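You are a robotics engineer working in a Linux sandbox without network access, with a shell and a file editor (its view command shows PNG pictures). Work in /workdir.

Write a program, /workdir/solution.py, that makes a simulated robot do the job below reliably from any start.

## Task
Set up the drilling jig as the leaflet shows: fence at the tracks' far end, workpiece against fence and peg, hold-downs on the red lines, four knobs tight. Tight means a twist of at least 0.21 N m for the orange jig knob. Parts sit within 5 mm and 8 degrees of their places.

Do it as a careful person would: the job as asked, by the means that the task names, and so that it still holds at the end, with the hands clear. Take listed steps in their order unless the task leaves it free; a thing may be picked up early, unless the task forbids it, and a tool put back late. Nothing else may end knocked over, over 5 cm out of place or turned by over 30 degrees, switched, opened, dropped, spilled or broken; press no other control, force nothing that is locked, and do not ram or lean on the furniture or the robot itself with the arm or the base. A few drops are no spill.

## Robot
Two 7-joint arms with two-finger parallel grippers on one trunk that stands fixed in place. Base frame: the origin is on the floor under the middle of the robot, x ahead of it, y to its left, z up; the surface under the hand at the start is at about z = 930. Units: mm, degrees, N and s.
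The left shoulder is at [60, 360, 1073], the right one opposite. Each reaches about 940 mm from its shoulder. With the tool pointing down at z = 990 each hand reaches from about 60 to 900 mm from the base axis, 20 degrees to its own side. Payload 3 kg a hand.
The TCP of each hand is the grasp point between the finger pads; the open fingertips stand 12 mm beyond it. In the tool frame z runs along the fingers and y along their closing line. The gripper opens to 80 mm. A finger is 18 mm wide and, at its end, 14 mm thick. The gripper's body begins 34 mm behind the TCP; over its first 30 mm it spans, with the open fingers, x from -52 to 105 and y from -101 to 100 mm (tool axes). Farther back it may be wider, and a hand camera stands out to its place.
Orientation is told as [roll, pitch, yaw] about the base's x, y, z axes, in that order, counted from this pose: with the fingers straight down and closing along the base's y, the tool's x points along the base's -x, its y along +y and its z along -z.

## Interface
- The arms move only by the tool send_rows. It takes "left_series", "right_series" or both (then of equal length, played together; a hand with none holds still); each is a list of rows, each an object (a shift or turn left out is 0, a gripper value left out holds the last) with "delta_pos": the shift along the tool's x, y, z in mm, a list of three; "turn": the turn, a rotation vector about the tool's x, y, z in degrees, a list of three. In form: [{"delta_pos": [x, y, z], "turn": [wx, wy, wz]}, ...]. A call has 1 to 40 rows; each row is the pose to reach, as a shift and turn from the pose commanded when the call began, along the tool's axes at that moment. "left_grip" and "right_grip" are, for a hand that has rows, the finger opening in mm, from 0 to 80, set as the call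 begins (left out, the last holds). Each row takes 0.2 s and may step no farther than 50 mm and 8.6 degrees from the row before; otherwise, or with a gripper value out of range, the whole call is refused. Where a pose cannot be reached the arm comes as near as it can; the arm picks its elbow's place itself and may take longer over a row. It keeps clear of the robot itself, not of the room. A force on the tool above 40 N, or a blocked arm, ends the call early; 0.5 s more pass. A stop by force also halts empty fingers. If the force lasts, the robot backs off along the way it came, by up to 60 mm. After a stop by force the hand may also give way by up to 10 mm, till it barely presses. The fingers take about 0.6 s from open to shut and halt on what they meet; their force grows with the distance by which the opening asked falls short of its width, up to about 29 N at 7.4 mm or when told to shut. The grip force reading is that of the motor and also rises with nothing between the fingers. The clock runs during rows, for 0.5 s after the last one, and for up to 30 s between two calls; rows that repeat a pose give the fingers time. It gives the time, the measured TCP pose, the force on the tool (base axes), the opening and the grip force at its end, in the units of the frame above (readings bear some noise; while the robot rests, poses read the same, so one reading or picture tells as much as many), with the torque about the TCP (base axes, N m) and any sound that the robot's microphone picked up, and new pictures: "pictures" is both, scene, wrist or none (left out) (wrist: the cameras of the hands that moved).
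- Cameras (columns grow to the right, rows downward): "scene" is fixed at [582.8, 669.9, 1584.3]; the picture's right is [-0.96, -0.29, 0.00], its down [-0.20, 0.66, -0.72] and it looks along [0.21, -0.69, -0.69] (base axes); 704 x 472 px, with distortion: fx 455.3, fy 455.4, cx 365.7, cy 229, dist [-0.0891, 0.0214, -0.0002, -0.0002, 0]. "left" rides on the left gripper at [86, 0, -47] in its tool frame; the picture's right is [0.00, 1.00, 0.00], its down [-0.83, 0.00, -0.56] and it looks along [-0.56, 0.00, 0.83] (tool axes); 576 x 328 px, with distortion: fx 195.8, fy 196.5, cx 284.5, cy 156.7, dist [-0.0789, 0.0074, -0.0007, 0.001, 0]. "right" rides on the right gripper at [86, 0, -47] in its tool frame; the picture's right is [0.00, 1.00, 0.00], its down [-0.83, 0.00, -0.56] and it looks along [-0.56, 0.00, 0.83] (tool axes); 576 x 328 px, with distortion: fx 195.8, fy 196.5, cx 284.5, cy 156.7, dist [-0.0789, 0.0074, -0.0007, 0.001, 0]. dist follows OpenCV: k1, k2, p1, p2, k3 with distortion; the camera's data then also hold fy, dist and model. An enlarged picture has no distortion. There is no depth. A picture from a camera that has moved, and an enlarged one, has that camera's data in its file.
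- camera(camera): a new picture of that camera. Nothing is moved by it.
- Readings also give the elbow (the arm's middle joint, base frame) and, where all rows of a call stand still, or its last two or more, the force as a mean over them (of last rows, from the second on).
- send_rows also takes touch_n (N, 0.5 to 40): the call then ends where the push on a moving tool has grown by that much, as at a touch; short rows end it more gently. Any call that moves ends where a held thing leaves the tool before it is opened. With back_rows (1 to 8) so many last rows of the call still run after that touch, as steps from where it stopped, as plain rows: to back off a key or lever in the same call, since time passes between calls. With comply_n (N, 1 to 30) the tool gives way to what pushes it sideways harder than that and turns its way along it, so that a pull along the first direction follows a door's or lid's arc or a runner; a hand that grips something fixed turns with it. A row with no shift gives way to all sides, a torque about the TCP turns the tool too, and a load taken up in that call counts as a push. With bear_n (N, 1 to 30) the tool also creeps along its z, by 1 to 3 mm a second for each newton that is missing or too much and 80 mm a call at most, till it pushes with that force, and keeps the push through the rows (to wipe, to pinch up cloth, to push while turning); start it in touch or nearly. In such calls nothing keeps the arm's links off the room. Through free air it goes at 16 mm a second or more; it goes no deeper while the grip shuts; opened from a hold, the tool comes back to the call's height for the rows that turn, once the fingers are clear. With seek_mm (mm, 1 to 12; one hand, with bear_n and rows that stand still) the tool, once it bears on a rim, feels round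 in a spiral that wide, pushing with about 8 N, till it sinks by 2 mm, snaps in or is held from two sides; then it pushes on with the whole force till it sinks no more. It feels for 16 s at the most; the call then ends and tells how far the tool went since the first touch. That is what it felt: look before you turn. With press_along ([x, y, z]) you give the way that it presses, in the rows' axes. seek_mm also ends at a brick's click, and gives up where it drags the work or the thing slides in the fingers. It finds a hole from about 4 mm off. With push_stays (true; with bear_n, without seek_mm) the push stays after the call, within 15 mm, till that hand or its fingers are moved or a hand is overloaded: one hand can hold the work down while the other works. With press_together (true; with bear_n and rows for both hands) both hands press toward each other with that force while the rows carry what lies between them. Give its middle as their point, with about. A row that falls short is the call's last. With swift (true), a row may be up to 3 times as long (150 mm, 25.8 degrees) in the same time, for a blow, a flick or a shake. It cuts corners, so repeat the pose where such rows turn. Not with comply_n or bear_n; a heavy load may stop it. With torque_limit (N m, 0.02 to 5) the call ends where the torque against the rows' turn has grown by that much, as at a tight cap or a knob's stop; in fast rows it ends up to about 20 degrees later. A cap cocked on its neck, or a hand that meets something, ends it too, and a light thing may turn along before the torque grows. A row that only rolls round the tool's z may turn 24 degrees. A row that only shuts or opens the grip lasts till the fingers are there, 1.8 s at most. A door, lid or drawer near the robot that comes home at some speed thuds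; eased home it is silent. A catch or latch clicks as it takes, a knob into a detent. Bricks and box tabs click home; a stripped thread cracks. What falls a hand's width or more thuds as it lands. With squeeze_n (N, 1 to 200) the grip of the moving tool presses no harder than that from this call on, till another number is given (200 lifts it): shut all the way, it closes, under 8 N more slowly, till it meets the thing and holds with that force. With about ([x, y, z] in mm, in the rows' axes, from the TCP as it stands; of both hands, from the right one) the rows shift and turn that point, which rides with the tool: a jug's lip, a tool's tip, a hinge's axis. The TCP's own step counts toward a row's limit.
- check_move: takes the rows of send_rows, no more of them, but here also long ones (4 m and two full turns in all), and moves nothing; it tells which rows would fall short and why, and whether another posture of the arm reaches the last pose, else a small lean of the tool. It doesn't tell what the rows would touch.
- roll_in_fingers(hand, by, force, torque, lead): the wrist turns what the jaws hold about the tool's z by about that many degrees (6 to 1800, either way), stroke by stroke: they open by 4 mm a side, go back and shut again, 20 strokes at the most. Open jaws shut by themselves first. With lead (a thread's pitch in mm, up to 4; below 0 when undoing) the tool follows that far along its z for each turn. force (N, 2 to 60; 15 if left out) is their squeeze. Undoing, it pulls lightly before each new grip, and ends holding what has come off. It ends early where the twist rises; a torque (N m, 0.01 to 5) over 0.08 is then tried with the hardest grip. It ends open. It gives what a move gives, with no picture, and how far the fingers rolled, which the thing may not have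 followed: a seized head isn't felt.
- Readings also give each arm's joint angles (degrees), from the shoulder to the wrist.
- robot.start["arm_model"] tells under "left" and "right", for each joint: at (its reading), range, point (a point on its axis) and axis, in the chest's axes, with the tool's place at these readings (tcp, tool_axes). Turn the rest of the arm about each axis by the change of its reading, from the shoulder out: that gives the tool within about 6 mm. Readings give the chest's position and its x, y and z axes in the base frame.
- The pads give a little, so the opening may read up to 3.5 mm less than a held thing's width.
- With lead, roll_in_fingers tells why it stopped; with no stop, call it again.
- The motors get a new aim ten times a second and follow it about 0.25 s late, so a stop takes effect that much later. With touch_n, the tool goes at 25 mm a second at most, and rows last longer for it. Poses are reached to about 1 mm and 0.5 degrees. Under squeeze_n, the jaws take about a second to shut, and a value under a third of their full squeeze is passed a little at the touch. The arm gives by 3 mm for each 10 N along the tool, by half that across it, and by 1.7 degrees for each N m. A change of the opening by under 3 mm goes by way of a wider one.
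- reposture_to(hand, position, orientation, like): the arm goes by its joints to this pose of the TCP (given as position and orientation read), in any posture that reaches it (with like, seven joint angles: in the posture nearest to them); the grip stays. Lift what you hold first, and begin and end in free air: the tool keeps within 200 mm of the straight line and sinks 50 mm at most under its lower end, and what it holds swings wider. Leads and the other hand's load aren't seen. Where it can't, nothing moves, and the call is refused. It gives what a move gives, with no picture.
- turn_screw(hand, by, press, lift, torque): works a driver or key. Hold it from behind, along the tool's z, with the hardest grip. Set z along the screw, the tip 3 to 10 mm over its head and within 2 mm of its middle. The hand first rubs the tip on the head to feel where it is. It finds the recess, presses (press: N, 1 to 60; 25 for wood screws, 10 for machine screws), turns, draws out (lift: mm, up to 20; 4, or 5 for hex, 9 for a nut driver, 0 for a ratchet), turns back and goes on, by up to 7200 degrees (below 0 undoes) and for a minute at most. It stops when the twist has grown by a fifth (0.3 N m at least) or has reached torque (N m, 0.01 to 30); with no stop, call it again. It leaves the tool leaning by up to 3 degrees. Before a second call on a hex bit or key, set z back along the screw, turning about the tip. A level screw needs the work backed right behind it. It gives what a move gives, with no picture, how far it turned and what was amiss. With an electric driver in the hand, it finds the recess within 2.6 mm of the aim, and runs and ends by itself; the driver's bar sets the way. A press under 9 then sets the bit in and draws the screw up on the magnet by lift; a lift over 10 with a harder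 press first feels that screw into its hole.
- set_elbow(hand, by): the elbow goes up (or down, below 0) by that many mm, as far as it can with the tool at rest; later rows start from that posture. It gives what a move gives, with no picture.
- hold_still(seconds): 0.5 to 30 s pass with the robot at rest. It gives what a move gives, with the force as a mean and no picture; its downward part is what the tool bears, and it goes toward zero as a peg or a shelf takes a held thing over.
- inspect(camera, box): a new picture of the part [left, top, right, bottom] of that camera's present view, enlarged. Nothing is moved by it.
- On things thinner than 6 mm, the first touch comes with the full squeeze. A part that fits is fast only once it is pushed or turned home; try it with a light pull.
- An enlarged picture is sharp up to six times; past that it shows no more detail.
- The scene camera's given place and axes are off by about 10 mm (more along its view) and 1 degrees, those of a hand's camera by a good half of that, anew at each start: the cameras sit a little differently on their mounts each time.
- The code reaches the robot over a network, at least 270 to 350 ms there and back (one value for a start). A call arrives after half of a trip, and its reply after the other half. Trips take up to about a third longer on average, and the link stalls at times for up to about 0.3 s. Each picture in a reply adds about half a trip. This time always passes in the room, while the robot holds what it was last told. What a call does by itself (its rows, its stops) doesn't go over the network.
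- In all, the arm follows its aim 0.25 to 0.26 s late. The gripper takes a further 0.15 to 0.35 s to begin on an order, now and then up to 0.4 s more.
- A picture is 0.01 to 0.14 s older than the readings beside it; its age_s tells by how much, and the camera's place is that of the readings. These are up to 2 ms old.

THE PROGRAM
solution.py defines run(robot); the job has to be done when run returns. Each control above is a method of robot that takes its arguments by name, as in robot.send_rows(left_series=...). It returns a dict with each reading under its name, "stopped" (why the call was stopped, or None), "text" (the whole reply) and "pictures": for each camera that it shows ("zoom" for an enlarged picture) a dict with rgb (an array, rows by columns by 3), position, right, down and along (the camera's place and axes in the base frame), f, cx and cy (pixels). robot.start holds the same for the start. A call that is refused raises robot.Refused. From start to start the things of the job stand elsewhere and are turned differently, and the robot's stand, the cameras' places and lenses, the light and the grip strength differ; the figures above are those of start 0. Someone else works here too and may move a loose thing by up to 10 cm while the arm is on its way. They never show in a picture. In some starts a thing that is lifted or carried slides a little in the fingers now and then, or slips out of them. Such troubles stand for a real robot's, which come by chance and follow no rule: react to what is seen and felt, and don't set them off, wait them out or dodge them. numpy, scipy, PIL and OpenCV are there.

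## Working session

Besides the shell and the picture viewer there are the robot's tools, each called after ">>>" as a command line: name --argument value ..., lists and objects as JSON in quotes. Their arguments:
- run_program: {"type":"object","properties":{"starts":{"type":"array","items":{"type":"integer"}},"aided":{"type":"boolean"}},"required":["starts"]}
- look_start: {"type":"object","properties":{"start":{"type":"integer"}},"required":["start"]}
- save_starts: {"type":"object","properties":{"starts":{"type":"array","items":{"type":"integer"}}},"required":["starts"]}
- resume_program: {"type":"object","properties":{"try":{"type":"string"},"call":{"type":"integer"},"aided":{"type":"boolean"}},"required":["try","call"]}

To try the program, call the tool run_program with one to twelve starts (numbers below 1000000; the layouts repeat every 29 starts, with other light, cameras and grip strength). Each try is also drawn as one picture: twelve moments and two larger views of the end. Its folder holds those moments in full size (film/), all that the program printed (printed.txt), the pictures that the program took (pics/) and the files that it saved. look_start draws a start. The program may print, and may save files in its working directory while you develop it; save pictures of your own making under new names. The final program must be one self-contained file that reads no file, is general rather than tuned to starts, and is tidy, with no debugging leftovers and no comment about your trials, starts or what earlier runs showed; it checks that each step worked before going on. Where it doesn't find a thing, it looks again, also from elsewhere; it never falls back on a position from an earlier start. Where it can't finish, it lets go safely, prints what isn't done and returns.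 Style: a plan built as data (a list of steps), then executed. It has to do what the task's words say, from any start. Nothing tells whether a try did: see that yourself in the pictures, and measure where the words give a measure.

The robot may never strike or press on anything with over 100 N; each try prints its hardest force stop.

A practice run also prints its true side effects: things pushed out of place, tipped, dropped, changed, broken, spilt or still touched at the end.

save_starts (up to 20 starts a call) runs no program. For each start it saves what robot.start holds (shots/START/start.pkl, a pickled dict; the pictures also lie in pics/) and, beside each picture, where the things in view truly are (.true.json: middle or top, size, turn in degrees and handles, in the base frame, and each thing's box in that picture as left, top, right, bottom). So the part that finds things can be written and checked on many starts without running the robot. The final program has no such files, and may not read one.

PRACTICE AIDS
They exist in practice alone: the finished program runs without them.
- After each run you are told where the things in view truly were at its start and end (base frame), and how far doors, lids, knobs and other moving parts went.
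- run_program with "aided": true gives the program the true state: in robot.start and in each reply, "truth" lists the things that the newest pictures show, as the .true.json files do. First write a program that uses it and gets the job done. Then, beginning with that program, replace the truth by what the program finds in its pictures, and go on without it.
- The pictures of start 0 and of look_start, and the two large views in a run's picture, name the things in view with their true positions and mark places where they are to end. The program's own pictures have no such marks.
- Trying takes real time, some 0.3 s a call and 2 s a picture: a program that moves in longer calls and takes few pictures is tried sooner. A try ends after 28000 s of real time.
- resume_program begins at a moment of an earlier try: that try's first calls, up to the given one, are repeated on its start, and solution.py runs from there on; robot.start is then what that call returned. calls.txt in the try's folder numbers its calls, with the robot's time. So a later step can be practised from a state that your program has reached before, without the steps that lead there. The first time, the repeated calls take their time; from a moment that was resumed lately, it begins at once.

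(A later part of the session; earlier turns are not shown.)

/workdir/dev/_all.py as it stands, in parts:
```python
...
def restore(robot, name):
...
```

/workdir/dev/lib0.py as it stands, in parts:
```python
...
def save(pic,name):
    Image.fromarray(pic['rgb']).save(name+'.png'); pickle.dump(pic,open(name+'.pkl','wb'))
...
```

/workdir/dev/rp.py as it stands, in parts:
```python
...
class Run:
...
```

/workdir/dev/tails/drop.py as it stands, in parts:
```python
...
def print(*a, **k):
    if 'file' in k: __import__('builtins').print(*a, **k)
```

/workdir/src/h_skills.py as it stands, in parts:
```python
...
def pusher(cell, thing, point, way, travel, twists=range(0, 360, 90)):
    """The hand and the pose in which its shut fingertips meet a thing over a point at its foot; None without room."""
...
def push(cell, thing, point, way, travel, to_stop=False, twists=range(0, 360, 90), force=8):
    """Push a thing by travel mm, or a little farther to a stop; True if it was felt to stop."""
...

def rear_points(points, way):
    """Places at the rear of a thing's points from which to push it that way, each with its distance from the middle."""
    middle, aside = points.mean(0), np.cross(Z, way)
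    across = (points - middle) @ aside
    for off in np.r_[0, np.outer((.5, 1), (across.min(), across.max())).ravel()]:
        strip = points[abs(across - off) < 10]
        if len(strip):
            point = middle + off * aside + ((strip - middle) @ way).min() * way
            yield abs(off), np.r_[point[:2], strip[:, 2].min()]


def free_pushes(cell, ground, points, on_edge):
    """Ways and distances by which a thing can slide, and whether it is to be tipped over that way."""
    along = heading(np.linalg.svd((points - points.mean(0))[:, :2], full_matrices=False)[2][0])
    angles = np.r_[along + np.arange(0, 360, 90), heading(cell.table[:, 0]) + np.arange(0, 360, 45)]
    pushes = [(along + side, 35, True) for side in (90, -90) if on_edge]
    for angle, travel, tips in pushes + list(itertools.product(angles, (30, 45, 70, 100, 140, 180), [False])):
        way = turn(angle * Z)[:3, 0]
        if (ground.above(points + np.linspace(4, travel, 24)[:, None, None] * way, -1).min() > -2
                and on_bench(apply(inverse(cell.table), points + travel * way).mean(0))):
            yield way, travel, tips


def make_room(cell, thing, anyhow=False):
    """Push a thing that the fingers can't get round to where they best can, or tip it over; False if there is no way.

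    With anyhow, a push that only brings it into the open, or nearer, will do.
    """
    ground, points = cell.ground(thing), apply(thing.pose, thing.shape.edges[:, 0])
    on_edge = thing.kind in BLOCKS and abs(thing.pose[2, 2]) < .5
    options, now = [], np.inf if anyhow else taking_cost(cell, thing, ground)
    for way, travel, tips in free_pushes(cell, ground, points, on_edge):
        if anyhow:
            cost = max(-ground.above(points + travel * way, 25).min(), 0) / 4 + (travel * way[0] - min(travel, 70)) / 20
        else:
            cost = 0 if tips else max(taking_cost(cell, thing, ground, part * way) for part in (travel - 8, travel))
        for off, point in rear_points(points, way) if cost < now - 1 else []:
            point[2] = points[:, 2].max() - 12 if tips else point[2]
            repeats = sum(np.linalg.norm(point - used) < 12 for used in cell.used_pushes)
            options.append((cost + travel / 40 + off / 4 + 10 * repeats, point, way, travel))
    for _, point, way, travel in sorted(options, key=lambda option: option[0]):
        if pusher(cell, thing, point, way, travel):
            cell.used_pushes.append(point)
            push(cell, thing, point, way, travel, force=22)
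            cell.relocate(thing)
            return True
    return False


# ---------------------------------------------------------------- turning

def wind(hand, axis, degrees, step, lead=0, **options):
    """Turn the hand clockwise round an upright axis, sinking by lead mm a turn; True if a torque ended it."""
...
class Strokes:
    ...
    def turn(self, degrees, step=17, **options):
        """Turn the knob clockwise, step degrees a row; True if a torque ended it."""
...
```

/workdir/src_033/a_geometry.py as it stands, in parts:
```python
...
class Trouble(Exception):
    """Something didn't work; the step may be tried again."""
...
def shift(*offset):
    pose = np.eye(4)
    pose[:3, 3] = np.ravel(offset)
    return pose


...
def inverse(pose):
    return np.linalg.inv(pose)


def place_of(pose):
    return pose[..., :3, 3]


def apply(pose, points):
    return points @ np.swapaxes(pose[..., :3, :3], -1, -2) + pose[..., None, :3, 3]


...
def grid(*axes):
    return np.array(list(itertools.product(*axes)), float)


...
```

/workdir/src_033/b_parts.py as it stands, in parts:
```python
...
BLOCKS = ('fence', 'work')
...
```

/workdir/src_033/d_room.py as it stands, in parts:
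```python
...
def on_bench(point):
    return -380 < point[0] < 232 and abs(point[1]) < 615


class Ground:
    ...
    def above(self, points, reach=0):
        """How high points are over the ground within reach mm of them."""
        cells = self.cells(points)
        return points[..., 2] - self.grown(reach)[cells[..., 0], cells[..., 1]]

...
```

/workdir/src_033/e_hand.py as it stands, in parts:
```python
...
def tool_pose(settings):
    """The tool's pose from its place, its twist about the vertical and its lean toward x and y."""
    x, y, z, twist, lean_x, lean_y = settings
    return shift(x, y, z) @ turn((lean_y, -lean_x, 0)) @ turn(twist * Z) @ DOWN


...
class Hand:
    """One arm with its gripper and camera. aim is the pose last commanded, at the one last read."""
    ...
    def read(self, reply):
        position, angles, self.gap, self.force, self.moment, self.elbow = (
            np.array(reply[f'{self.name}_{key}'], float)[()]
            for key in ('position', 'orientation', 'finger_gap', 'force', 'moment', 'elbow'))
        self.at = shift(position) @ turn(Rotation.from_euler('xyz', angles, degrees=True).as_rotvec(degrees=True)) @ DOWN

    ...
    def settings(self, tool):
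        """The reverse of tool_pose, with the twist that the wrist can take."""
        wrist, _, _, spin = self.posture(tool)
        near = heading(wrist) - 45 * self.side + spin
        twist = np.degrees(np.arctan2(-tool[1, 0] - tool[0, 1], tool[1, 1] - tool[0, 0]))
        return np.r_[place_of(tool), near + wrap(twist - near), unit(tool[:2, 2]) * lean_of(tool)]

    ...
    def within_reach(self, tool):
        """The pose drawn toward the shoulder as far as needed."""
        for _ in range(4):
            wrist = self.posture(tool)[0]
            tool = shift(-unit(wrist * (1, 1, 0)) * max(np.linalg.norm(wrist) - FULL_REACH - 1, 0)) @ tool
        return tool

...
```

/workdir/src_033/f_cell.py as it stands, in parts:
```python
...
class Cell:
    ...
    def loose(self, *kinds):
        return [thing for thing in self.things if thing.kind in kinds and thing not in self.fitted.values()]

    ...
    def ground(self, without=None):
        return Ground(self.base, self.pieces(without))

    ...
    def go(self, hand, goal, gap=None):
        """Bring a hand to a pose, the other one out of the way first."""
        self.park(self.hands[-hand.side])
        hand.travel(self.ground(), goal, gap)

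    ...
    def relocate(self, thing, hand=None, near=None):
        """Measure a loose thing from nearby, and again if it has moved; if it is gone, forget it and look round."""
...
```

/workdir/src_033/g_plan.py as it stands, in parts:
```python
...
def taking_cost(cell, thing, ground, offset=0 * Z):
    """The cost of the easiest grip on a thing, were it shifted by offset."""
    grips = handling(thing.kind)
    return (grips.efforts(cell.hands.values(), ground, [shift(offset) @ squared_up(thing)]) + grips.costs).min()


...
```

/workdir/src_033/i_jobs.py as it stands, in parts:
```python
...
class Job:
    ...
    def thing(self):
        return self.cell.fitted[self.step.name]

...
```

```bash
cd /workdir && cat src/d_room.py src/g_plan.py; cat dev/rp.py | head -40
```

```text
# ---------------------------------------------------------------- room for the hand

def skin(block, step):
    """Points on the faces of a box."""
    low, high = block.min(0), block.max(0)
    points = grid(*(np.linspace(a, b, int(np.ceil((b - a) / step)) + 1) for a, b in zip(low, high)))
    return points[((points == low) | (points == high)).any(1)]


FINGERS = np.concatenate([skin(block, 8) for block in gripper_shape(0).blocks[1:]])
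FINGER_SIDES = np.repeat([1, -1], len(FINGERS) // 2)
BODY = np.concatenate([skin(np.array(box, float), step) for box, step in (
    ([(-28, -101, -94), (28, 101, -34)], 15), ([(-52, -17, -82), (-30, 17, -46)], 17),
    ([(30, -16, -71), (97, 16, -39)], 17), ([(97, -16, -75), (111, 16, -56)], 17),
    ([(-45, -45, -207), (45, 45, -100)], 30))])


def finger_points(tools, gaps):
    return apply(tools, FINGERS) + (np.multiply.outer(gaps, FINGER_SIDES) / 2)[..., None] * tools[..., None, :3, 1]


def board_shape():
    """The parts board with its two holders, in the table's frame."""
    shape = Shape().block(rectangle(-150, 210, -375, 375), BENCH, BOARD)
    shape.block(rectangle(70, 110, 275, 315), BOARD, BOARD + 14)
    return shape.block(rectangle(50, 170, -218, -201), BOARD, BOARD + 21)


def bounds(table):
    """Where the hand must not go: the leaflet behind the board and the bench's ends."""
    ends = Shape().block(rectangle(-300, 400, 625, 900), BENCH, 250).block(rectangle(-300, 400, -900, -625), BENCH, 250)
    leaflet = Shape().block(rectangle(0, 200, -380, 400), 0, 330)
    return [(ends, table), (leaflet, table @ shift(238, 0, BENCH) @ turn(20 * Y))]


def on_bench(point):
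    return -380 < point[0] < 232 and abs(point[1]) < 615


class Ground:
    """The height of everything on the bench, in cells of 1 mm of the base frame."""
    CORNER, SIZE = np.array([300, -760]), np.array([880, 1520])

    def __init__(self, base, pieces):
        self.heights = {0: np.broadcast_to(base, self.SIZE).astype(np.float32, order='C')}
        for shape, pose in pieces:
            for block, planes in zip(shape.blocks, shape.planes):
                self.add(self.cells(apply(pose, block)), planes[:, :3] @ pose[:3, :3].T, planes[:, 3], place_of(pose))

    def cells(self, points):
        return np.clip(np.rint(points[..., :2] - self.CORNER).astype(int), 0, self.SIZE - 1)

    def add(self, cells, normals, limits, origin):
        (x0, y0), (x1, y1) = cells.min(0), cells.max(0) + 1
        x, y = np.ogrid[x0:x1, y0:y1]
        top, bottom = np.inf, -np.inf
        for nx, ny, nz, limit in np.unique(np.c_[normals, limits + normals @ origin], axis=0):
            z = (limit - nx * (x + self.CORNER[0]) - ny * (y + self.CORNER[1])) / (nz if abs(nz) > 1e-6 else 1e-6)
            top, bottom = (np.minimum(top, z), bottom) if nz >= -1e-6 else (top, np.maximum(bottom, z))
        patch = self.heights[0][x0:x1, y0:y1]
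        np.maximum(patch, top, out=patch, where=top >= bottom)

    def grown(self, reach):
        """The highest ground within reach mm of each cell; for a negative reach the lowest."""
        if reach not in self.heights:
            kernel = cv2.getStructuringElement(cv2.MORPH_RECT if reach % 2 == 0 else cv2.MORPH_CROSS, (3, 3))
            spread = cv2.dilate if reach > 0 else cv2.erode
            self.heights[reach] = spread(self.grown(reach - np.sign(reach)), kernel)
        return self.heights[reach]

    def above(self, points, reach=0):
        """How high points are over the ground within reach mm of them."""
        cells = self.cells(points)
        return points[..., 2] - self.grown(reach)[cells[..., 0], cells[..., 1]]

    def levels(self, centre, radius):
        """The heights of the larger flat surfaces round a place."""
        near = centre + grid(span(radius, 3), span(radius, 3), [0])
        heights, counts = np.unique((near[:, 2] - self.above(near)).round(1), return_counts=True)
        return heights[counts >= min(.08 * len(near), counts.max())][:3]

    def gap(self, shape, pose):
        """How far a shape floats over the ground or, below 0, is sunk into it."""
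        points = apply(pose, shape.edges[:, 0])
        return max(self.above(points, 3).min(), 0) + min(self.above(points, -3).min(), 0)

    def hit(self, eye, ray, height):
        """Where a ray from the eye first comes within that height of the ground."""
        points = eye + np.outer(np.arange(30, 700, 2), unit(ray))
        low = self.above(points, -2) < height
        return points[low.argmax()] if low.any() else None

    def crowding(self, tools, gaps):
        """What open-fingered tool poses cost for lack of room; infinite where the hand would touch."""
        costs = np.full(len(tools), np.inf)
        rough = np.flatnonzero(self.above(apply(tools, np.r_[FINGERS[::12], BODY[::12]])).min(-1) > 0)
        for rows in np.array_split(rough, len(rough) // 400 + 1):
            fingers, body = finger_points(tools[rows], gaps[rows]), apply(tools[rows], BODY)
            fits, roomy = ((self.above(fingers, side).min(-1) > low) & (self.above(body, side + 3).min(-1) > low + 3)
                           for side, low in ((2, 1), (7, 2.2)))
            costs[rows] = np.where(roomy, 0, np.where(fits, 4, np.inf))
        return costs


# ---------------------------------------------------------------- choosing grips

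PLAY, LEAST_PLAY = 12, 7    # how much wider than a part the fingers open
HOVER = 30                  # how high over a grip the hand waits
REGRIP = 12                 # what it costs to set a part down for a new grip
# Where on the pad a part is pinched (tool x, z), and what that costs.
MIDDLE, END, CORNERS = [(0, 3, 0)], [(0, 7, 1.5)], [(5, 8.5, 4), (-5, 8.5, 4)]


def pinches(points, closings, width, spots, cost=0., final=True):
    """Rows of tool pose, width, cost and fitness for the jig, for every pitch about each closing line."""
    rows = []
    for point, closing in itertools.product(points, closings):
        across = X if closing[2] else np.cross(closing, Z)
        frame = shift(point)
        frame[:3, :3] = np.c_[across, closing, np.cross(across, closing)]
        rows += [(frame @ turn(pitch * Y) @ shift(-x, 0, -z), width, cost + extra, final)
                 for pitch in range(0, 360, 10) for x, z, extra in spots]
    return rows


def spokes(step, first=0):
    return [turn(angle * Z)[:3, 0] for angle in range(first, 360, step)]


def turns(*vectors):
    return [turn(vector) for vector in vectors]


class Handling:
    """How a kind of part can be held, and how it can rest between two grips."""

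    def __init__(self, kind, rests, rows, steepest=1):
        self.shape, self.rests = KINDS[kind].shape, rests
        rows = [row for row in rows if row[0][2, 2] <= steepest and self.clears(*row[:2])]
        self.tools, self.widths, self.costs, self.final = map(np.array, zip(*rows))

    def clears(self, tool, width):
        """Whether nothing but the pads would touch the part."""
        return (gripper_shape(width + 2).depth(apply(inverse(tool), self.shape.edges[:, 0])).max() < -.7
                and self.shape.depth(apply(tool, BODY)).max() < -4)

    def efforts(self, hands, ground, poses, rise=HOVER, play=LEAST_PLAY):
        """The cost of each grip with each hand, for the part at each pose and rise mm over it."""
        tools = np.array(poses)[:, None] @ self.tools
        return np.stack([np.maximum(hand.costs(ground, tools, self.widths + play), hand.strain(shift(rise * Z) @ tools))
                         for hand in hands], 1)

    def stages(self, table, ground):
        """Free places to rest a part on: the table's front, and its very edge, where the hand can lean farther."""
        poses, costs, spots = [], [], ((35, 0, 0), (4, 40, 3), (4, -40, 3))
        for rest, yaw, (inset, y, cost) in itertools.product(self.rests, range(0, 360, 30), spots):
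            pose = turn(yaw * Z) @ rest
            low, high = (bound(apply(pose, self.shape.corners), 0) for bound in (np.min, np.max))
            pose = table @ shift(TRACK_ENTRY + inset - low[0], y - (low[1] + high[1]) / 2, -low[2]) @ pose
            if ground.above(apply(pose, self.shape.edges[:, 0]), 6).min() > -1:
                poses.append(pose)
                costs.append(cost)
        return poses, np.array(costs)

    def lay_bys(self, board, ground, near, clear_of):
        """Poses in which the part rests in the clear beside the table, near one point and well away from another."""
        reach = np.linalg.norm(self.shape.corners - self.shape.middle, axis=1).max()
        spots = apply(board, grid(range(-150, 70, 15), [y for y in range(-480, 481, 15) if abs(y) > 220], [0]))
        spots = spots[np.linalg.norm(spots - clear_of, axis=1) > 160]
        spots[:, 2] -= ground.above(spots)
        near_by = grid(span(reach + 20, 5), span(reach + 20, 5), [0])
        heights, ranges = ground.above(spots[:, None] + near_by), np.linalg.norm(near_by, axis=1)
        clear = (heights[:, ranges < reach].max(1) < 1) & (heights[:, ranges < reach + 20].min(1) > -1)
        spots = sorted(spots[clear], key=lambda spot: np.linalg.norm(spot - near))
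        poses = [turn(yaw * Z) @ rest @ shift(-self.shape.middle) for rest in self.rests for yaw in range(0, 360, 30)]
        return [shift(spot - apply(pose, self.shape.corners)[:, 2].min() * Z) @ pose for spot in spots[:12:4] for pose in poses]


@functools.cache
def handling(kind):
    if kind == 'peg':
        return Handling(kind, turns(0 * Z, 90 * Y), pinches([9 * Z, 36 * Z], spokes(30), 16, MIDDLE + END + CORNERS)
                        + pinches([22.5 * Z], (Z, -Z), 45, END + CORNERS, 4, False))
    if kind == 'bolt':
        return Handling(kind, turns(0 * Z, 98 * X, 101 * Y),
                        pinches([36 * Z], spokes(30), 7.8, MIDDLE) + pinches([29 * Z], spokes(30), 7.8, MIDDLE + END, .5)
                        + pinches([23 * Z], spokes(30), 7.8, END + CORNERS, 1), steepest=.2)
    if kind == 'knob':
        return Handling(kind, turns(0 * Z, 180 * X) + [turn(90 * Y) @ turn(lobe * Z) for lobe in range(0, 360, 60)],
                        pinches([15.5 * Z], spokes(60), 30.8, MIDDLE + END)
                        + pinches([12.5 * Z], spokes(60), 30.8, END + CORNERS, 1, False)
                        + pinches([12.5 * Z], spokes(60, 30), 34.7, MIDDLE + END + CORNERS, 2, False)
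                        + pinches([11 * Z], (Z, -Z), 21.9, MIDDLE + END, 3, False))
    if kind == 'hold':
        return Handling(kind, turns(16 * Y, -90 * Y, 90 * X, -90 * X, 180 * X),
                        [row for x in (-24, -10, 4, 18, 32)
                         for row in pinches([(x, 0, 25.8)], (Y, -Y), 24, MIDDLE + END, abs(x) / 20)]
                        + pinches(grid((-24, 4, 32), [0], [28]), (Y, -Y), 24, END, 4)
                        + pinches(grid((-26, -4, 14, 32), [0], [23]), (Y, -Y), 24, END + CORNERS, 2, False)
                        + pinches([(-26, 0, 12)], (Y, -Y), 24, MIDDLE + END, 2, False)
                        + pinches(grid((0, 14, 28), [0], [25.8]), (Z, -Z), 11.9, MIDDLE + END + CORNERS, 1, False))
    width, height, reach = dict(fence=(50, 22, 60), work=(56, 13, 40))[kind]
    return Handling(kind, turns(0 * Z), [row for y in span(reach, 10) for row in
                                    pinches([(0, y, height)], (X, -X), width, MIDDLE + END, (y / 25) ** 2)], steepest=-.7)


@dataclass
class Move:
    """One hand takes a thing with one grip and brings it to a goal, in the jig or on the way there."""
    cost: float
    hand: Hand
    grip: np.ndarray
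    width: float
    start: np.ndarray
    goal: np.ndarray
    final: bool


def squared_up(thing):
    """The pose that a thing takes as the fingers close: a hold-down that leans sideways rights itself."""
    roll = (np.degrees(np.arctan2(*thing.pose[2, 1:3])) + 45) % 90 - 45
    if thing.kind != 'hold' or abs(roll) < 8 or abs(thing.pose[2, 0]) > .7:
        return thing.pose
    return thing.pose @ turn(-roll * X, about=(0, 0, 25.8))


def taking_cost(cell, thing, ground, offset=0 * Z):
    """The cost of the easiest grip on a thing, were it shifted by offset."""
    grips = handling(thing.kind)
    return (grips.efforts(cell.hands.values(), ground, [shift(offset) @ squared_up(thing)]) + grips.costs).min()


def moves(cell, thing, seats, regrips):
    """First moves toward one of the seats, the cheapest whole way first.

    seats gives, for the ground, the poses that would do and their efforts.
    What has to right itself in the fingers may stay askew there, so it is set down first.
    """
    grips, hands, ground = handling(thing.kind), list(cell.hands.values()), cell.ground(thing)
    start = squared_up(thing)
    taking = grips.efforts(hands, ground, [start])[0] + grips.costs + [cell.wariness(hand, start @ grips.tools) for hand in hands]
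    goals, ahead = seats(ground)
    count, askew = len(goals), start is not thing.pose
    stages, extra = grips.stages(cell.table, ground) if regrips and (askew or (taking + ahead).min() > REGRIP + 2) else ([], [])
    if stages:
        resting, extra = grips.efforts(hands, ground, stages), extra + [cell.repetition(stage) for stage in stages]
        for _ in range(regrips):
            onward = (resting + grips.costs + ahead.min(0)).min((1, 2)) + REGRIP + extra
            ahead = np.r_[ahead[:count], resting + onward[:, None, None]]
        ahead[:count] += 5 * REGRIP * askew
    totals, options = taking + ahead.min(0), []
    for hand, grip in zip(*np.unravel_index(np.argsort(totals, axis=None)[:30], totals.shape)):
        goal = ahead[:, hand, grip].argmin()
        options.append(Move(totals[hand, grip], hands[hand], grips.tools[grip], grips.widths[grip], start,
                            [*goals, *stages][goal], goal < count))
    return [move for move in options if np.isfinite(move.cost)]


def first_possible(cell, options):
    """The first of the moves that the robot itself finds plain going, else the cheapest."""
    if not options:
        raise Trouble('no hand gets at it')
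    for move in options[:12]:
        cell.park(cell.hands[-move.hand.side])
        if move.hand.can_visit(move.start @ move.grip, move.goal @ move.grip):
            return move
    return options[0]
"""Offline access to a recorded run."""
import sys,glob,pickle,os,numpy as np
from PIL import Image
src=''.join(open(f).read() for f in sorted(glob.glob('/workdir/src/[a-z]_*.py')))+open('/workdir/dev/hooks.py').read()
open('/workdir/dev/_all.py','w').write(src)
exec(compile(src,'/workdir/dev/_all.py','exec'))
class Run:
    class Refused(Exception): pass
    def __init__(s,name):
        s.dir=f'/workdir/runs/{name}'; f=open(s.dir+'/replies.pkl','rb'); s.calls=[]
        while True:
            try: s.calls.append(pickle.load(f))
            except EOFError: break
        s.start=s.calls[0][2]; s.n0=s.start.get('n0',0); z=sorted(glob.glob(s.dir+'/pics/*_zoom.png'),key=lambda f:int(os.path.basename(f).split('_')[0]))
        ins=[i for i,c in enumerate(s.calls) if c[0]=='inspect' and not isinstance(c[2],str)]
        s.files=dict(zip(ins,z)) if not s.n0 else dict(zip(ins[::-1],z[::-1])); s.n=s.n0; s.clock=0; s.truth=[]; s.quiet=False
    def reply(s,n):
        i=n-s.n0; name,k,r=s.calls[i]
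        if i in s.files: r=dict(r,pictures=dict(zoom=dict(r['pictures']['zoom'],rgb=np.array(Image.open(s.files[i]).convert('RGB')))))
        return name,k,r
    def rgb(s,n): return s.reply(n)[2]['pictures']['zoom']['rgb']
    def truth_at(s,n):
        for i in range(n-s.n0,-1,-1):
            r=s.calls[i][2]
            if isinstance(r,dict) and 'truth' in r: return r['truth']['things'] if isinstance(r['truth'],dict) else r['truth']
        return []
    def view(s,n,cell):
        name,k,r=s.reply(n); h=[h for h in cell.hands.values() if h.name==k['camera']][0]
        for i in range(n-s.n0,-1,-1):
            if isinstance(s.calls[i][2],dict) and h.name+'_position' in s.calls[i][2]: h.read(s.calls[i][2]); break
        v=View(r['pictures']['zoom'],h); v.n=n; v.rgb=r['pictures']['zoom']['rgb']; v.box=k['box']; s.truth=s.truth_at(n); return v
    def say(s,*a):
        if not s.quiet: print(f'[{s.n}]',*a)
    def __getattr__(s,name):
        if name.startswith('__'): raise AttributeError(name)
        def call(**k):
            s.n+=1; nm,kk,r=s.reply(s.n); assert nm==name,(s.n,nm,name)
            if isinstance(r,str): raise s.Refused(r)
            s.truth=s.truth_at(s.n); return r
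        return call
```

```bash
cd /workdir && python3 - <<'E'
from PIL import Image
import glob,os
ims=[]
for s in (7,11,26):
    z=sorted(glob.glob(f'runs/033_start{s}/pics/*_zoom.png'),key=lambda f:int(os.path.basename(f).split('_')[0]))
    ims.append(Image.open(z[-1]).convert('RGB').resize((480,480)))
W=Image.new('RGB',(1440,480))
for i,m in enumerate(ims): W.paste(m,(480*i,0))
W.save('dev/stuck033.png')
E
sed -n 140,150p runs/033_start27/log.txt | cut -c1-250; sed -n 1,30p dev/drops.py; cat src/e_hand.py | sed -n 1,110p
```

```text
[268 475s]   l 17 {'left_grip': 80.0} [794.2, 157.2, 1027.5] [-0.2, 0.0, -0.1] F [-0.5, 0.0, 0.5] M [-0.03, 0.01, 0.03] g 79.9 q [3, 46, 22, 58, -16, 78, 22]  
[269 475s] locate peg [269] 0.86 [786.4 160.1 949.8] yaw 159.6 tilt 90.0 ERR [ 0.4  0.1 -0.2] true yaw -97.0 tilt 90
[269 475s] locate peg [269, 184] 0.66 [786.5 160.2 949.8] yaw 166.2 tilt 90.0 ERR [ 0.5  0.2 -0.2] true yaw -97.0 tilt 90
[269 475s] relocate True peg 0.86 [786.4 160.1 949.8] yaw 159.6 tilt 90.0 ERR [ 0.4  0.1 -0.2] true yaw -97.0 tilt 90
[269 475s] PUSH peg [-1. -0.  0.] 180
[271 490s]   l 18 {'left_grip': 0.0} [832.8, 155.9, 982.3] [-0.1, -15.2, -89.7] F [-1.1, -0.5, 1.1] M [0.03, -0.05, 0.03] g 0.0 q [-7, 61, 41, 48, -21, 75, -70]  
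[272 491s]   l 4 {'touch_n': 4} [833.9, 157.5, 969.3] [-0.2, -15.2, -89.7] F [-0.5, 0.5, -0.6] M [0.01, 0.03, -0.02] g 0.0 q [-7, 62, 40, 48, -21, 74, -71]  
[273 492s]   l 1  [832.7, 157.0, 969.1] [0.2, -14.9, -89.8] F [0.2, -0.4, 0.1] M [-0.04, 0.02, -0.03] g 0.0 q [-7, 61, 40, 50, -21, 73, -70]  
[274 499s]   l 40 {'touch_n': 22} [733.3, 158.2, 972.0] [0.1, -15.1, -90.3] F [-0.1, 0.8, 1.1] M [-0.01, 0.01, 0.01] g 1.5 q [-23, 40, 47, 91, -16, 56, -67] stopped in row 28 (left hand): the force on the tool passed its limit at 40 N (the readings a
[274 499s] TROUBLE the left hand did not get there: stopped in row 28 (left hand): the force on the tool passed its limit at 40 N (the readings are from after the stop); the commanded pose is now the measured one
[276 503s]   l 17  [396.7, 421.9, 1118.7] [0.0, -0.3, -0.1] F [0.2, -0.2, -0.2] M [0.02, 0.01, -0.01] g 0.1 q [-49, -47, 31, 147, 23, 76, -32]  
"""Own little physics model: drop a part somewhere on its way, record where it comes to rest."""
import rp,sys,time,mujoco
from rp import *
STEPS=dict(peg=[1],bolt=[2,3,10,11],knob=[7,8,15,16],hold=[13,14],fence=[6],work=[12])
MASS=dict(peg=.012,bolt=.03,knob=.02,hold=.06,fence=.3,work=.09)
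runs=[d.split('/')[-1] for d in sorted(glob.glob('/workdir/runs/02[4578]_*')) if os.path.exists(d+'/state17.pkl')]
def load(run,k):
    R_=Run.__new__(Run); R_.quiet=True; R_.n=0; R_.truth=[]; rp.R=R_
    return restore(R_,f'/workdir/runs/{run}/state{k}.pkl')[0]
def f(a): return ' '.join(f'{v:.6f}' for v in np.ravel(a))
def simulate(cell,thing,pose,vel):
    meshes,geoms,own=[],[],[]
    def add(to,pts):
        meshes.append(f'<mesh name="m{len(meshes)}" vertex="{f(pts/1000)}"/>'); to.append(f'<geom type="mesh" mesh="m{len(meshes)-1}"/>')
    for shape,p in [cell.board,*cell.pieces(thing)]:
        for b in shape.blocks: add(geoms,apply(p,b))
    for b in thing.shape.blocks: add(own,b)
    q=Rotation.from_matrix(pose[:3,:3]).as_quat()[[3,0,1,2]]
    xml=f'''<mujoco><option timestep="0.0005" cone="elliptic"><flag multiccd="enable"/></option><default><geom friction="0.55 0.002 0.0005" condim="6" solref="0.003 0.6" density="800"/></default><asset>{''.join(meshes)}</asset>
<worldbody><geom type="plane" size="3 3 1" pos="0 0 {(cell.table[2,3]+BENCH)/1000}"/>{''.join(geoms)}<body pos="{f(place_of(pose)/1000)}" quat="{f(q)}"><freejoint/>{''.join(own)}</body></worldbody></mujoco>'''
    m=mujoco.MjModel.from_xml_string(xml); d=mujoco.MjData(m); d.qvel[:]=vel; mujoco.mj_forward(m,d)
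    if d.ncon: return None
    mujoco.mj_step(m,d,4000)
    out=shift(d.qpos[:3]*1000); out[:3,:3]=Rotation.from_quat(d.qpos[[4,5,6,3]]).as_matrix(); return out
if __name__=='__main__':
    rng=np.random.default_rng(int(sys.argv[1])); N=int(sys.argv[2]); res=[]
    for kind in STEPS:
        n=0; t0=time.time()
        while n<N:
            run=rng.choice(runs); k=int(rng.choice(STEPS[kind])); cell=load(run,k); job=PLAN[k].job(cell,PLAN[k])


# ---------------------------------------------------------------- moving

DOWN = np.diag([-1., 1, -1, 1])     # the tool with its fingers straight down, closing along the base's y
WIDE_OPEN = 80
FULL_REACH = 711                    # from the shoulder to the wrist, short of a straight elbow
UPPER_ARM, FOREARM = 327, 393
CRANK = np.radians(12.1)            # the forearm's axis points so far under the line from elbow to wrist
CEILING = 1135                      # the hand stays under what hangs over the bench


def tool_pose(settings):
    """The tool's pose from its place, its twist about the vertical and its lean toward x and y."""
    x, y, z, twist, lean_x, lean_y = settings
    return shift(x, y, z) @ turn((lean_y, -lean_x, 0)) @ turn(twist * Z) @ DOWN


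def between(a, b, mm, degrees):
    """Even steps from pose a to pose b, without a."""
    step = difference(a, b)
    count = int(max(distance(a, b) / (mm, degrees))) + 1
    return [moved(a, step * (k + 1) / count) for k in range(count)]


class Hand:
    """One arm with its gripper and camera. aim is the pose last commanded, at the one last read."""

    def __init__(self, robot, name, side):
        self.robot, self.name, self.side = robot, name, side
        self.shoulder = np.array([60, 360 * side, 1073])
        self.rest = tool_pose((400, 420 * side, 1120, 0, 0, 0))
        self.lens = {key: robot.start['pictures'][name][key] for key in ('f', 'cx', 'cy', 'dist')}
        self.mount, self.cast = MOUNT, np.float32([.1, .12])
        self.load = self.held = None        # the thing in the fingers, and its pose in the tool's frame
        self.source = None                  # the tool's pose when it took that thing
        self.read(robot.start)
        self.aim = self.at

    def read(self, reply):
        position, angles, self.gap, self.force, self.moment, self.elbow = (
            np.array(reply[f'{self.name}_{key}'], float)[()]
            for key in ('position', 'orientation', 'finger_gap', 'force', 'moment', 'elbow'))
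        self.at = shift(position) @ turn(Rotation.from_euler('xyz', angles, degrees=True).as_rotvec(degrees=True)) @ DOWN

    @property
    def parked(self):
        return distance(self.aim, self.rest)[0] < 30

    def posture(self, tools):
        """For tool poses, with the elbow up: the wrist's place from the shoulder and its roll, bend and spin."""
        axis = tools[..., :3, 2]
        wrist = arm = place_of(tools) - 207 * axis - self.shoulder
        for _ in range(2):
            reach, aside = np.linalg.norm(wrist, axis=-1, keepdims=True), unit(np.cross(Z, wrist))
            dip = np.arccos(np.clip((reach ** 2 + FOREARM ** 2 - UPPER_ARM ** 2) / (2 * FOREARM * reach), -1, 1)) + CRANK
            forearm = np.cos(dip) * unit(wrist) + np.sin(dip) * np.cross(aside, unit(wrist))
            out = unit(forearm - dot(forearm, axis)[..., None] * axis)
            wrist = arm - 88 * out
        roll, bend, spin = np.degrees([np.arctan2(dot(axis, aside), dot(axis, np.cross(aside, forearm))),
                                       np.arccos(np.clip(dot(forearm, axis), -1, 1)),
                                       np.arctan2(-dot(out, tools[..., :3, 1]), -dot(out, tools[..., :3, 0]))])
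        return wrist, roll, bend, wrap(spin + 45 * self.side)

    def settings(self, tool):
        """The reverse of tool_pose, with the twist that the wrist can take."""
        wrist, _, _, spin = self.posture(tool)
        near = heading(wrist) - 45 * self.side + spin
        twist = np.degrees(np.arctan2(-tool[1, 0] - tool[0, 1], tool[1, 1] - tool[0, 0]))
        return np.r_[place_of(tool), near + wrap(twist - near), unit(tool[:2, 2]) * lean_of(tool)]

    def strain(self, tools):
        """What tool poses cost the arm; infinite where it can't take them, or would meet the other, parked one."""
        costs, down = np.full(tools.shape[:-2], np.inf), tools[..., 2, 2] < -.4
        tools = tools[down]
        wrist, roll, bend, spin = self.posture(tools)
        reach, other = np.linalg.norm(wrist, axis=-1), place_of(self.rest)[:2] * (1, -1)
        apart = np.linalg.norm(np.array([place_of(tools), wrist + self.shoulder])[..., :2] - other, axis=-1).min(0)
        able = (reach <= FULL_REACH) & (bend > 22) & (abs(roll) < 110) & (abs(spin) < 153 - .15 * abs(roll)) & (apart > 290)
        costs[down] = np.where(able, (lean_of(tools) / 20) ** 2 + (roll / 40) ** 2 + (35 / np.maximum(bend, 1)) ** 4
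                               + (spin / 130) ** 4 + np.maximum(reach - 700, 0) / 5, np.inf)
        return costs

    def costs(self, ground, tools, gaps):
        """Strain and crowding together."""
        costs = self.strain(tools)
        able = np.isfinite(costs)
        able[able] = ground.above(self.posture(tools[able])[0] + self.shoulder, 14) > 68
        costs[~able] = np.inf
        costs[able] += ground.crowding(tools[able], np.broadcast_to(gaps, able.shape)[able])
        return costs

    def within_reach(self, tool):
        """The pose drawn toward the shoulder as far as needed."""
        for _ in range(4):
            wrist = self.posture(tool)[0]
            tool = shift(-unit(wrist * (1, 1, 0)) * max(np.linalg.norm(wrist) - FULL_REACH - 1, 0)) @ tool
        return tool

    def sweep(self, a, b, mm, degrees):
        """Reachable poses from settings a to settings b, without a."""
        count = int(max(np.linalg.norm((b - a).reshape(2, 3), axis=1) / (mm, degrees))) + 1
        return [self.within_reach(tool_pose(settings)) for settings in np.linspace(a, b, count + 1)[1:]]

    def rows(self, poses):
        """The poses as steps from the aim, with turns that run on past half a circle."""
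        rows, turned = [], np.zeros(3)
        for pose in poses:
            step, vector = difference(self.aim, pose).reshape(2, 3)
            turned = min(vector, vector - 360 * unit(vector), key=lambda option: np.linalg.norm(option - turned))
```

View /workdir/dev/stuck033.png

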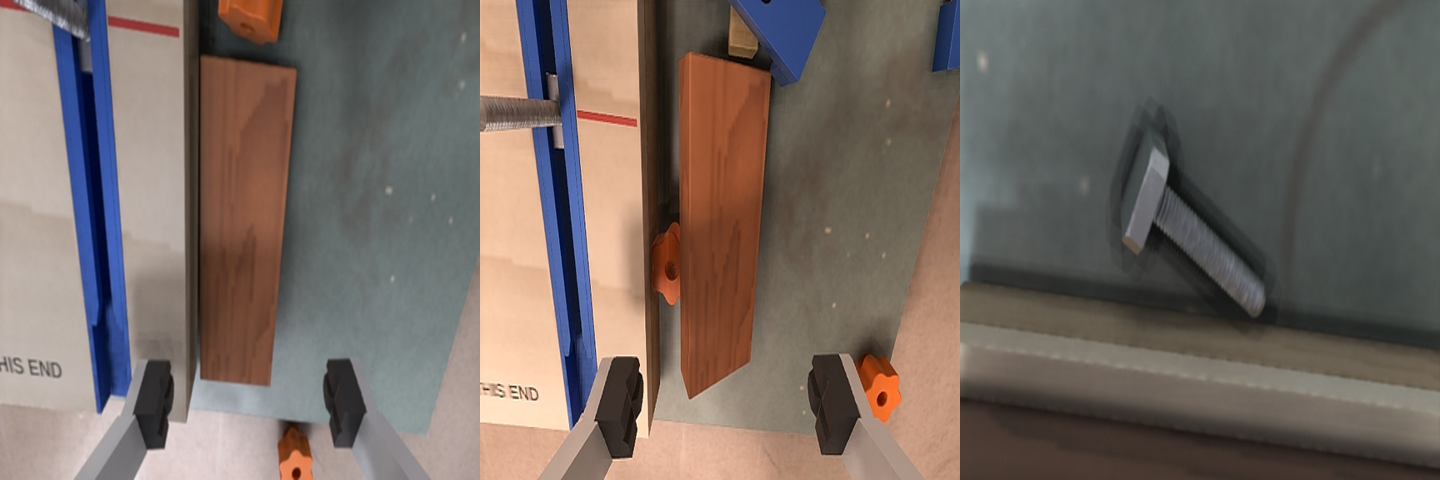

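```bash
cd /workdir && sed -n 110,175p src/e_hand.py; cat dev/tails/again.py; python3 - <<'E'
p='src/h_skills.py'; s=open(p).read()
a='''def rear_points(points, way):'''
b='''def drag(cell, thing, way, travel):
    """Draw a block along with the shut fingertips pressed on its top; False if there is no room for that."""
    top, hands = thing.middle - cell.ground().above(thing.middle) * Z, list(cell.hands.values())
    tools = np.array([tool_pose((*top, twist, lean, 0)) @ shift(-12 * Z) for twist, lean in grid(range(0, 360, 30), (0, 15, 30))])
    path = np.array([shift(along * way) @ tools for along in np.linspace(0, travel, 8)])
    costs = np.array([hand.costs(cell.ground(thing), path, 0).max(0) for hand in hands])
    if not np.isfinite(costs.min()):
        return False
    hand, tool = hands[costs.min(1).argmin()], tools[costs.min(0).argmin()]
    cell.go(hand, hand.within_reach(shift(20 * Z) @ tool), 0)
    if not hand.slide(shift(-6 * Z) @ tool, 1, touch_n=3):
        raise Trouble(f'the {thing.kind} is not where it was seen')
    hand.slide(shift(-3 * Z) @ hand.aim, 1)
    hand.slide(shift(travel * way) @ hand.aim, 3, touch_n=15)
    thing.pose, thing.views = shift((place_of(hand.at) - place_of(tool)) @ way * way) @ thing.pose, []
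    hand.slide(shift(12 * Z) @ hand.aim, 4)
    return True


def rear_points(points, way):'''
assert a in s; s=s.replace(a,b)
a=s[s.index("    for _, point, way, travel in sorted(options, key=lambda option: option[0]):\n        if pusher("):s.index("\n\n# ---------------------------------------------------------------- turning")]
b='''    options.sort(key=lambda option: option[0])
    for _, point, way, travel in options:
        if pusher(cell, thing, point, way, travel):
            cell.used_pushes.append(point)
            push(cell, thing, point, way, travel, force=22 if thing.kind in BLOCKS else 12)
            break
    else:
        if not (anyhow and thing.kind in BLOCKS and any(drag(cell, thing, *option[2:]) for option in options)):
            return False
    cell.relocate(thing)
    return True
'''
s=s.replace(a,b); open(p,'w').write(s)
E
cat > dev/t50.py <<'E'
import rp,sys,time
from rp import *
Hand.can_follow=lambda *a:True
for run,f in (('033_start7','stuck1153'),('033_start11','stuck989')):
    R_=Run.__new__(Run); R_.quiet=False; R_.n=0; R_.truth=[]; rp.R=R_
    cell=restore(R_,f'/workdir/runs/{run}/{f}.pkl')[0]; thing=cell.loose('work')[0]
    cell.go=lambda h,g,gap=None: (print('go',h.name,h.settings(g)), setattr(h,'aim',g), setattr(h,'at',g))
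    def slide(h,g,*a,**k): print('slide',place_of(g),a,k); h.aim=h.at=g; return True
    Hand.slide=slide; cell.relocate=lambda *a:True; rp.dump=lambda *a:None
    t=time.time(); print(run,thing.middle, make_room(cell,thing,anyhow=True), thing.middle, taking_cost(cell,thing,cell.ground(thing)), time.time()-t)
E
cd dev && python3 t50.py
```

```text
            turned = min(vector, vector - 360 * unit(vector), key=lambda option: np.linalg.norm(option - turned))
            rows.append(dict(delta_pos=step.tolist(), turn=turned.tolist()))
        return {f'{self.name}_series': rows}

    def can_follow(self, poses):
        """Ask the robot whether the arm gets through these poses."""
        try:
            return 'fall short' not in self.robot.check_move(**self.rows(poses[::-len(poses) // 40][::-1]))['text']
        except self.robot.Refused:
            return True

    def can_visit(self, *poses):
        stops = [self.settings(pose) for pose in (self.aim, *poses)]
        return self.can_follow([pose for a, b in zip(stops, stops[1:]) for pose in self.sweep(a, b, 100, 25)])

    def follow(self, poses, gap=None, **options):
        """Send the poses as rows; True if a touch or a torque ended the move."""
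        if gap is not None:
            options[f'{self.name}_grip'] = float(min(gap, WIDE_OPEN))
        for first in range(0, len(poses), 40):
            reply = self.robot.send_rows(**self.rows(poses[first:first + 40]), **options)
            self.read(reply)
            stop, last = reply['stopped'], poses[first:first + 40][-1]
            missed = (distance(last, self.at) > (15, 6)).any()
            self.aim = self.at if stop or missed or 'out of reach' in reply['text'] else last
            if self.load and self.gap < 3:
                raise Trouble(f'the {self.load.kind} slipped out of the fingers')
            if stop and 'asked' in stop:
                return True
            if stop or missed:
                raise Trouble(f'the {self.name} hand did not get there: {stop or "out of reach"}')
        return False

    def slide(self, goal, mm=20, **options):
        """Go straight, at mm a row."""
        return self.follow(between(self.aim, goal, mm, 8), **options)

    def settle(self, goal, tolerance=.7):
        """Take up what the joints' friction leaves of a move."""
        points = apply(self.held, self.load.shape.corners) if self.load else grid((-15, 15), (-15, 15), [0])
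        for _ in range(3):
            if np.linalg.norm(apply(self.at, points) - apply(goal, points), axis=1).max() < tolerance:
                break
            if np.linalg.norm(self.force) > 10:
                raise Trouble(f'something is in the way of the {self.name} hand')
            self.follow(between(self.aim, moved(self.aim, .7 * difference(self.at, goal)), 2, 1))
        self.aim = self.at

    def raise_elbow(self):
        """The elbow drifts sideways with each move, which costs the wrist its range."""
        aside = unit(np.cross(Z, self.posture(self.at)[0]))
        if abs((self.elbow - self.shoulder) @ aside) > 55:
            self.read(self.robot.set_elbow(hand=self.name, by=200))
            self.aim = self.at

    def swing(self, ground, goal):
        """Rise, and go by the joints to high over a pose. That undoes a wound-up wrist or shoulder."""
        near = np.linspace(place_of(self.aim), place_of(goal), 8)[:, None] + grid(span(120, 10), span(120, 10), [0])
        height = min((near[..., 2] - ground.above(near)).max(), CEILING - 90) + 130
        start = self.settings(self.aim)
        with contextlib.suppress(Trouble):
            self.follow(self.sweep(start, np.maximum(start, np.r_[start[:2], height, start[3:]]), 20, 8))
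        over = self.within_reach(shift(max(height - goal[2, 3], 0) * Z) @ goal)
        wrist, roll, bend, spin = self.posture(over)
        self.read(self.robot.reposture_to(
            hand=self.name, position=place_of(over).tolist(),
CASES = {}
KnobJob.finish = lambda s: s.check()
hook(None, 'make_room', lambda r, c, t, **k: R.say('ROOM', r, k, t.kind, apply(inverse(c.table), t.middle[None])[0].round(), t.pose[2, :3]))
def run(robot):
    global R
    R = Rec(robot); done = []
    name, state, last = CASES[min(CASES, key=lambda clock: abs(clock - robot.start['clock']))]
    try:
        cell, _ = restore(R, f'/workdir/runs/{name}/state{state}.pkl')
        for h in cell.hands.values(): h.read(robot.start); h.aim = h.at
        if state == 6:
            cell.forget(cell.loose('fence')[0]); cell.find_table(); cell.survey()
        for k in range(state, last):
            R.say('=== STEP', k, PLAN[k].name)
            persist(cell, PLAN[k].name, PLAN[k].job(cell, PLAN[k]).do); done.append((k + 1, R.n))
    except Exception:
        R.say(traceback.format_exc())
    R.say('DONE', done)
    raise SystemError(f'test build {done[-1:]}')
go right [ 663.6  -143.27  993.9    60.      0.      0.  ]
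slide [ 663.6  -143.27  967.9 ] (1,) {'touch_n': 3}
slide [ 663.6  -143.27  964.9 ] (1,) {}
slide [ 483.61 -143.64  964.9 ] (3,) {'touch_n': 15}
slide [ 483.61 -143.64  976.9 ] (4,) {}
033_start7 [ 663.6  -143.27  951.9 ] True [ 483.61 -143.64  951.9 ] 0.504605109289341 36.85045313835144
033_start11 [ 688.98 -110.77  964.84] False [ 688.98 -110.77  964.84] inf 0.09574389457702637
```

```bash
cd /workdir && python3 - <<'E'
p='src/h_skills.py'; s=open(p).read()
a=s[s.index("    for angle, travel, tips in pushes + list("):s.index("            yield way, travel, tips")]
b='''    sunk = min(ground.above(points, -1).min(), 0)
    for angle, travel, tips in pushes + list(itertools.product(angles, (30, 45, 70, 100, 140, 180), [False])):
        way = turn(angle * Z)[:3, 0]
        heights = ground.above(points + np.linspace(4, travel, 24)[:, None, None] * way, -1).min(1)
        if heights.min() > sunk - 2 and heights[-1] > -2 and on_bench(apply(inverse(cell.table), points + travel * way).mean(0)):
'''
s=s.replace(a,b)
a=s[s.index("    options.sort(key=lambda option: option[0])\n"):s.index("\n\n# ---------------------------------------------------------------- turning")]
b='''    options.sort(key=lambda option: option[0])
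    for _, point, way, travel in options:
        if pusher(cell, thing, point, way, travel):
            cell.used_pushes.append(point)
            push(cell, thing, point, way, travel, force=22 if thing.kind in BLOCKS else 12)
            break
    else:
        if thing.kind not in BLOCKS or not any(drag(cell, thing, way, travel) for _, _, way, travel in options[:30]):
            return False
    cell.relocate(thing)
    return True
'''
s=s.replace(a,b); open(p,'w').write(s)
E
cd dev && sed -i 's/anyhow=True/anyhow=False/' t50.py && python3 t50.py; cd ..; grep -n -A14 "DROP work" runs/033_start7/log.txt | cut -c1-150 | head -24; grep -n -A12 "DROP work" runs/033_start11/log.txt | cut -c1-150 | head -14;  sed -n 1141,1146p runs/033_start7/calls.txt | cut -c1-150; sed -n 878,883p runs/033_start11/calls.txt | cut -c1-150; head -3 runs/033_start7/calls.txt | cut -c1-200
```

```text
go right [ 663.6  -143.27  993.9    60.      0.      0.  ]
slide [ 663.6  -143.27  967.9 ] (1,) {'touch_n': 3}
slide [ 663.6  -143.27  964.9 ] (1,) {}
slide [ 664.28 -188.26  964.9 ] (3,) {'touch_n': 15}
slide [ 664.28 -188.26  976.9 ] (4,) {}
033_start7 [ 663.6  -143.27  951.9 ] True [ 664.28 -188.26  951.9 ] 0.26030173064317685 25.55340838432312
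go left [ 688.98 -110.77 1007.82  -60.      0.      0.  ]
slide [ 688.98 -110.77  981.82] (1,) {'touch_n': 3}
slide [ 688.98 -110.77  978.82] (1,) {}
slide [ 548.98 -110.65  978.82] (3,) {'touch_n': 15}
slide [ 548.98 -110.65  990.82] (4,) {}
033_start11 [ 688.98 -110.77  964.84] True [ 548.98 -110.65  964.84] 2.1254981993316204 8.424118757247925
768:[1141 2205s] DROP work any [ -52. -193.   21.]
769-[1142 2206s]   r 2 {'right_grip': 69.6} [667.1, -123.6, 1048.0] [-0.2, 0.2, 21.2] F [0.3, 0.7, -0.1] M [0.02, 0.02, -0.01] g 70.0 q [27, 19, -7, 9
770-[1143 2207s]   r 2  [667.1, -123.3, 1048.1] [-0.1, 0.1, 21.0] F [-0.2, -0.2, 0.6] M [0.03, 0.04, 0.0] g 70.0 q [27, 19, -7, 96, 2, 65, -1]  
771-[1143 2207s] TROUBLE the work slipped out of the fingers
772-[1145 2214s]   r 25 {'right_grip': 80.0} [580.9, -251.5, 1128.4] [0.1, 24.9, -179.4] F [-0.4, -0.2, 0.4] M [0.01, -0.01, 0.01] g 79.7 q [26, -16, 
773-[1147 2214s] locate work [1147] 0.80 [ 663.4 -143.3  951.9] yaw 90.9 tilt 0.0 ERR [-0.6 -0.3 -0.1] true yaw 1.0 tilt 0
774-[1149 2220s]   r 13 {'right_grip': 80.0} [683.7, 38.6, 1051.4] [0.1, 15.2, -179.6] F [0.3, -0.9, 0.0] M [-0.02, 0.0, -0.02] g 79.7 q [35, 29, -1, 
775-[1150 2220s] refit 1150 [709.8  40.5 959.9] yaw 0.1 tilt 0.0 ERR [-0.2  0.5 -0.1] true yaw -90.0 tilt 0
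776-[1152 2226s]   r 9 {'right_grip': 80.0} [638.9, -141.1, 1024.8] [0.1, 15.0, -179.6] F [0.4, -1.0, -0.4] M [-0.01, -0.06, 0.03] g 79.7 q [24, 9, -3
777-[1153 2226s] locate work [1153] 0.74 [ 664.  -143.2  951.9] yaw 90.8 tilt 0.0 ERR [-0.  -0.2 -0.1] true yaw 1.0 tilt 0
778-[1153 2226s] locate work [1153, 1147] 0.75 [ 663.6 -143.3  951.9] yaw 90.9 tilt 0.0 ERR [-0.4 -0.3 -0.1] true yaw 1.0 tilt 0
779-[1153 2226s] relocate True work 0.74 [ 663.6 -143.3  951.9] yaw 90.9 tilt 0.0 ERR [-0.4 -0.3 -0.1] true yaw 1.0 tilt 0
780-[1153 2226s] ROOM False {} work [ -47. -184.  -26.] [ 0. -0.  1.]
781-[1153 2226s] ASIDE False knob [ 750.   -142.58  957.41]
782-[1153 2226s] ROOM False {'anyhow': True} work [ -47. -184.  -26.] [ 0. -0.  1.]
673:[878 1794s] DROP work spot [ -21. -194.   14.]
674-[879 1795s]   l 1 {'left_grip': 69.7} [670.6, -104.7, 998.5] [-0.1, -0.1, 0.4] F [0.1, -1.5, 0.1] M [0.02, -0.01, -0.02] g 69.8 q [25, 49, 22, 58,
675-[880 1797s]   l 2  [670.6, -104.7, 998.4] [-0.1, -0.1, 0.4] F [-0.6, 0.0, 0.3] M [0.02, 0.02, -0.02] g 69.8 q [25, 49, 22, 58, -17, 76, 44]  
676-[880 1797s] TROUBLE the work slipped out of the fingers
677-[882 1802s]   l 21  [400.9, 418.8, 1119.2] [0.1, 0.0, 0.2] F [0.3, 0.0, 0.5] M [0.0, 0.02, -0.01] g 69.8 q [-10, -38, 0, 147, 0, 71, -9]  
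678-[884 1810s]   r 28 {'right_grip': 80.0} [581.5, -200.3, 1128.0] [0.2, 24.9, -179.8] F [0.7, -0.2, 0.0] M [-0.02, -0.01, -0.03] g 80.0 q [30, -14, 
679-[886 1810s] locate work [886] 0.53 [ 688.  -113.3  967.6] yaw -87.9 tilt 13.2 ERR [-1.  -2.3  3.6] true yaw 2.0 tilt 28
680-[888 1820s]   r 13 {'right_grip': 80.0} [686.6, 91.2, 1048.0] [0.0, 14.9, -179.7] F [-0.5, -0.5, 0.0] M [-0.04, 0.0, -0.01] g 80.0 q [38, 36, 0, 7
681-[889 1820s] refit 889 [710.7  90.2 960. ] yaw 0.3 tilt 0.0 ERR [0.7 0.2 0. ] true yaw -90.0 tilt 0
682-[891 1825s]   r 9 {'right_grip': 80.0} [668.4, -109.7, 1040.1] [0.1, 15.3, -178.2] F [0.1, 0.0, 1.1] M [-0.01, 0.0, -0.04] g 80.0 q [27, 14, -4, 1
683-[892 1825s] locate work [892] 0.45 [ 689.1 -109.2  968. ] yaw -87.9 tilt 17.2 ERR [0.1 1.8 4. ] true yaw 2.0 tilt 28
684-[892 1825s] locate work [892, 886] 0.44 [ 687.9 -110.8  964.8] yaw -87.8 tilt 25.6 ERR [-1.1  0.2  0.8] true yaw 2.0 tilt 28
685-[892 1825s] relocate True work 0.45 [ 687.9 -110.8  964.8] yaw -87.8 tilt 25.6 ERR [-1.1  0.2  0.8] true yaw 2.0 tilt 28
1141 2204.8 s send_rows
1142 2206.1 s send_rows
1143 2207.3 s send_rows
1144 2207.9 s check_move
1145 2214.1 s send_rows
1146 2214.4 s inspect
878 1794.0 s send_rows
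879 1795.3 s send_rows
880 1796.6 s send_rows
881 1797.1 s check_move
882 1802.5 s send_rows
883 1803.0 s check_move
1 0.3 s inspect
2 1.9 s check_move
3 5.2 s send_rows
```

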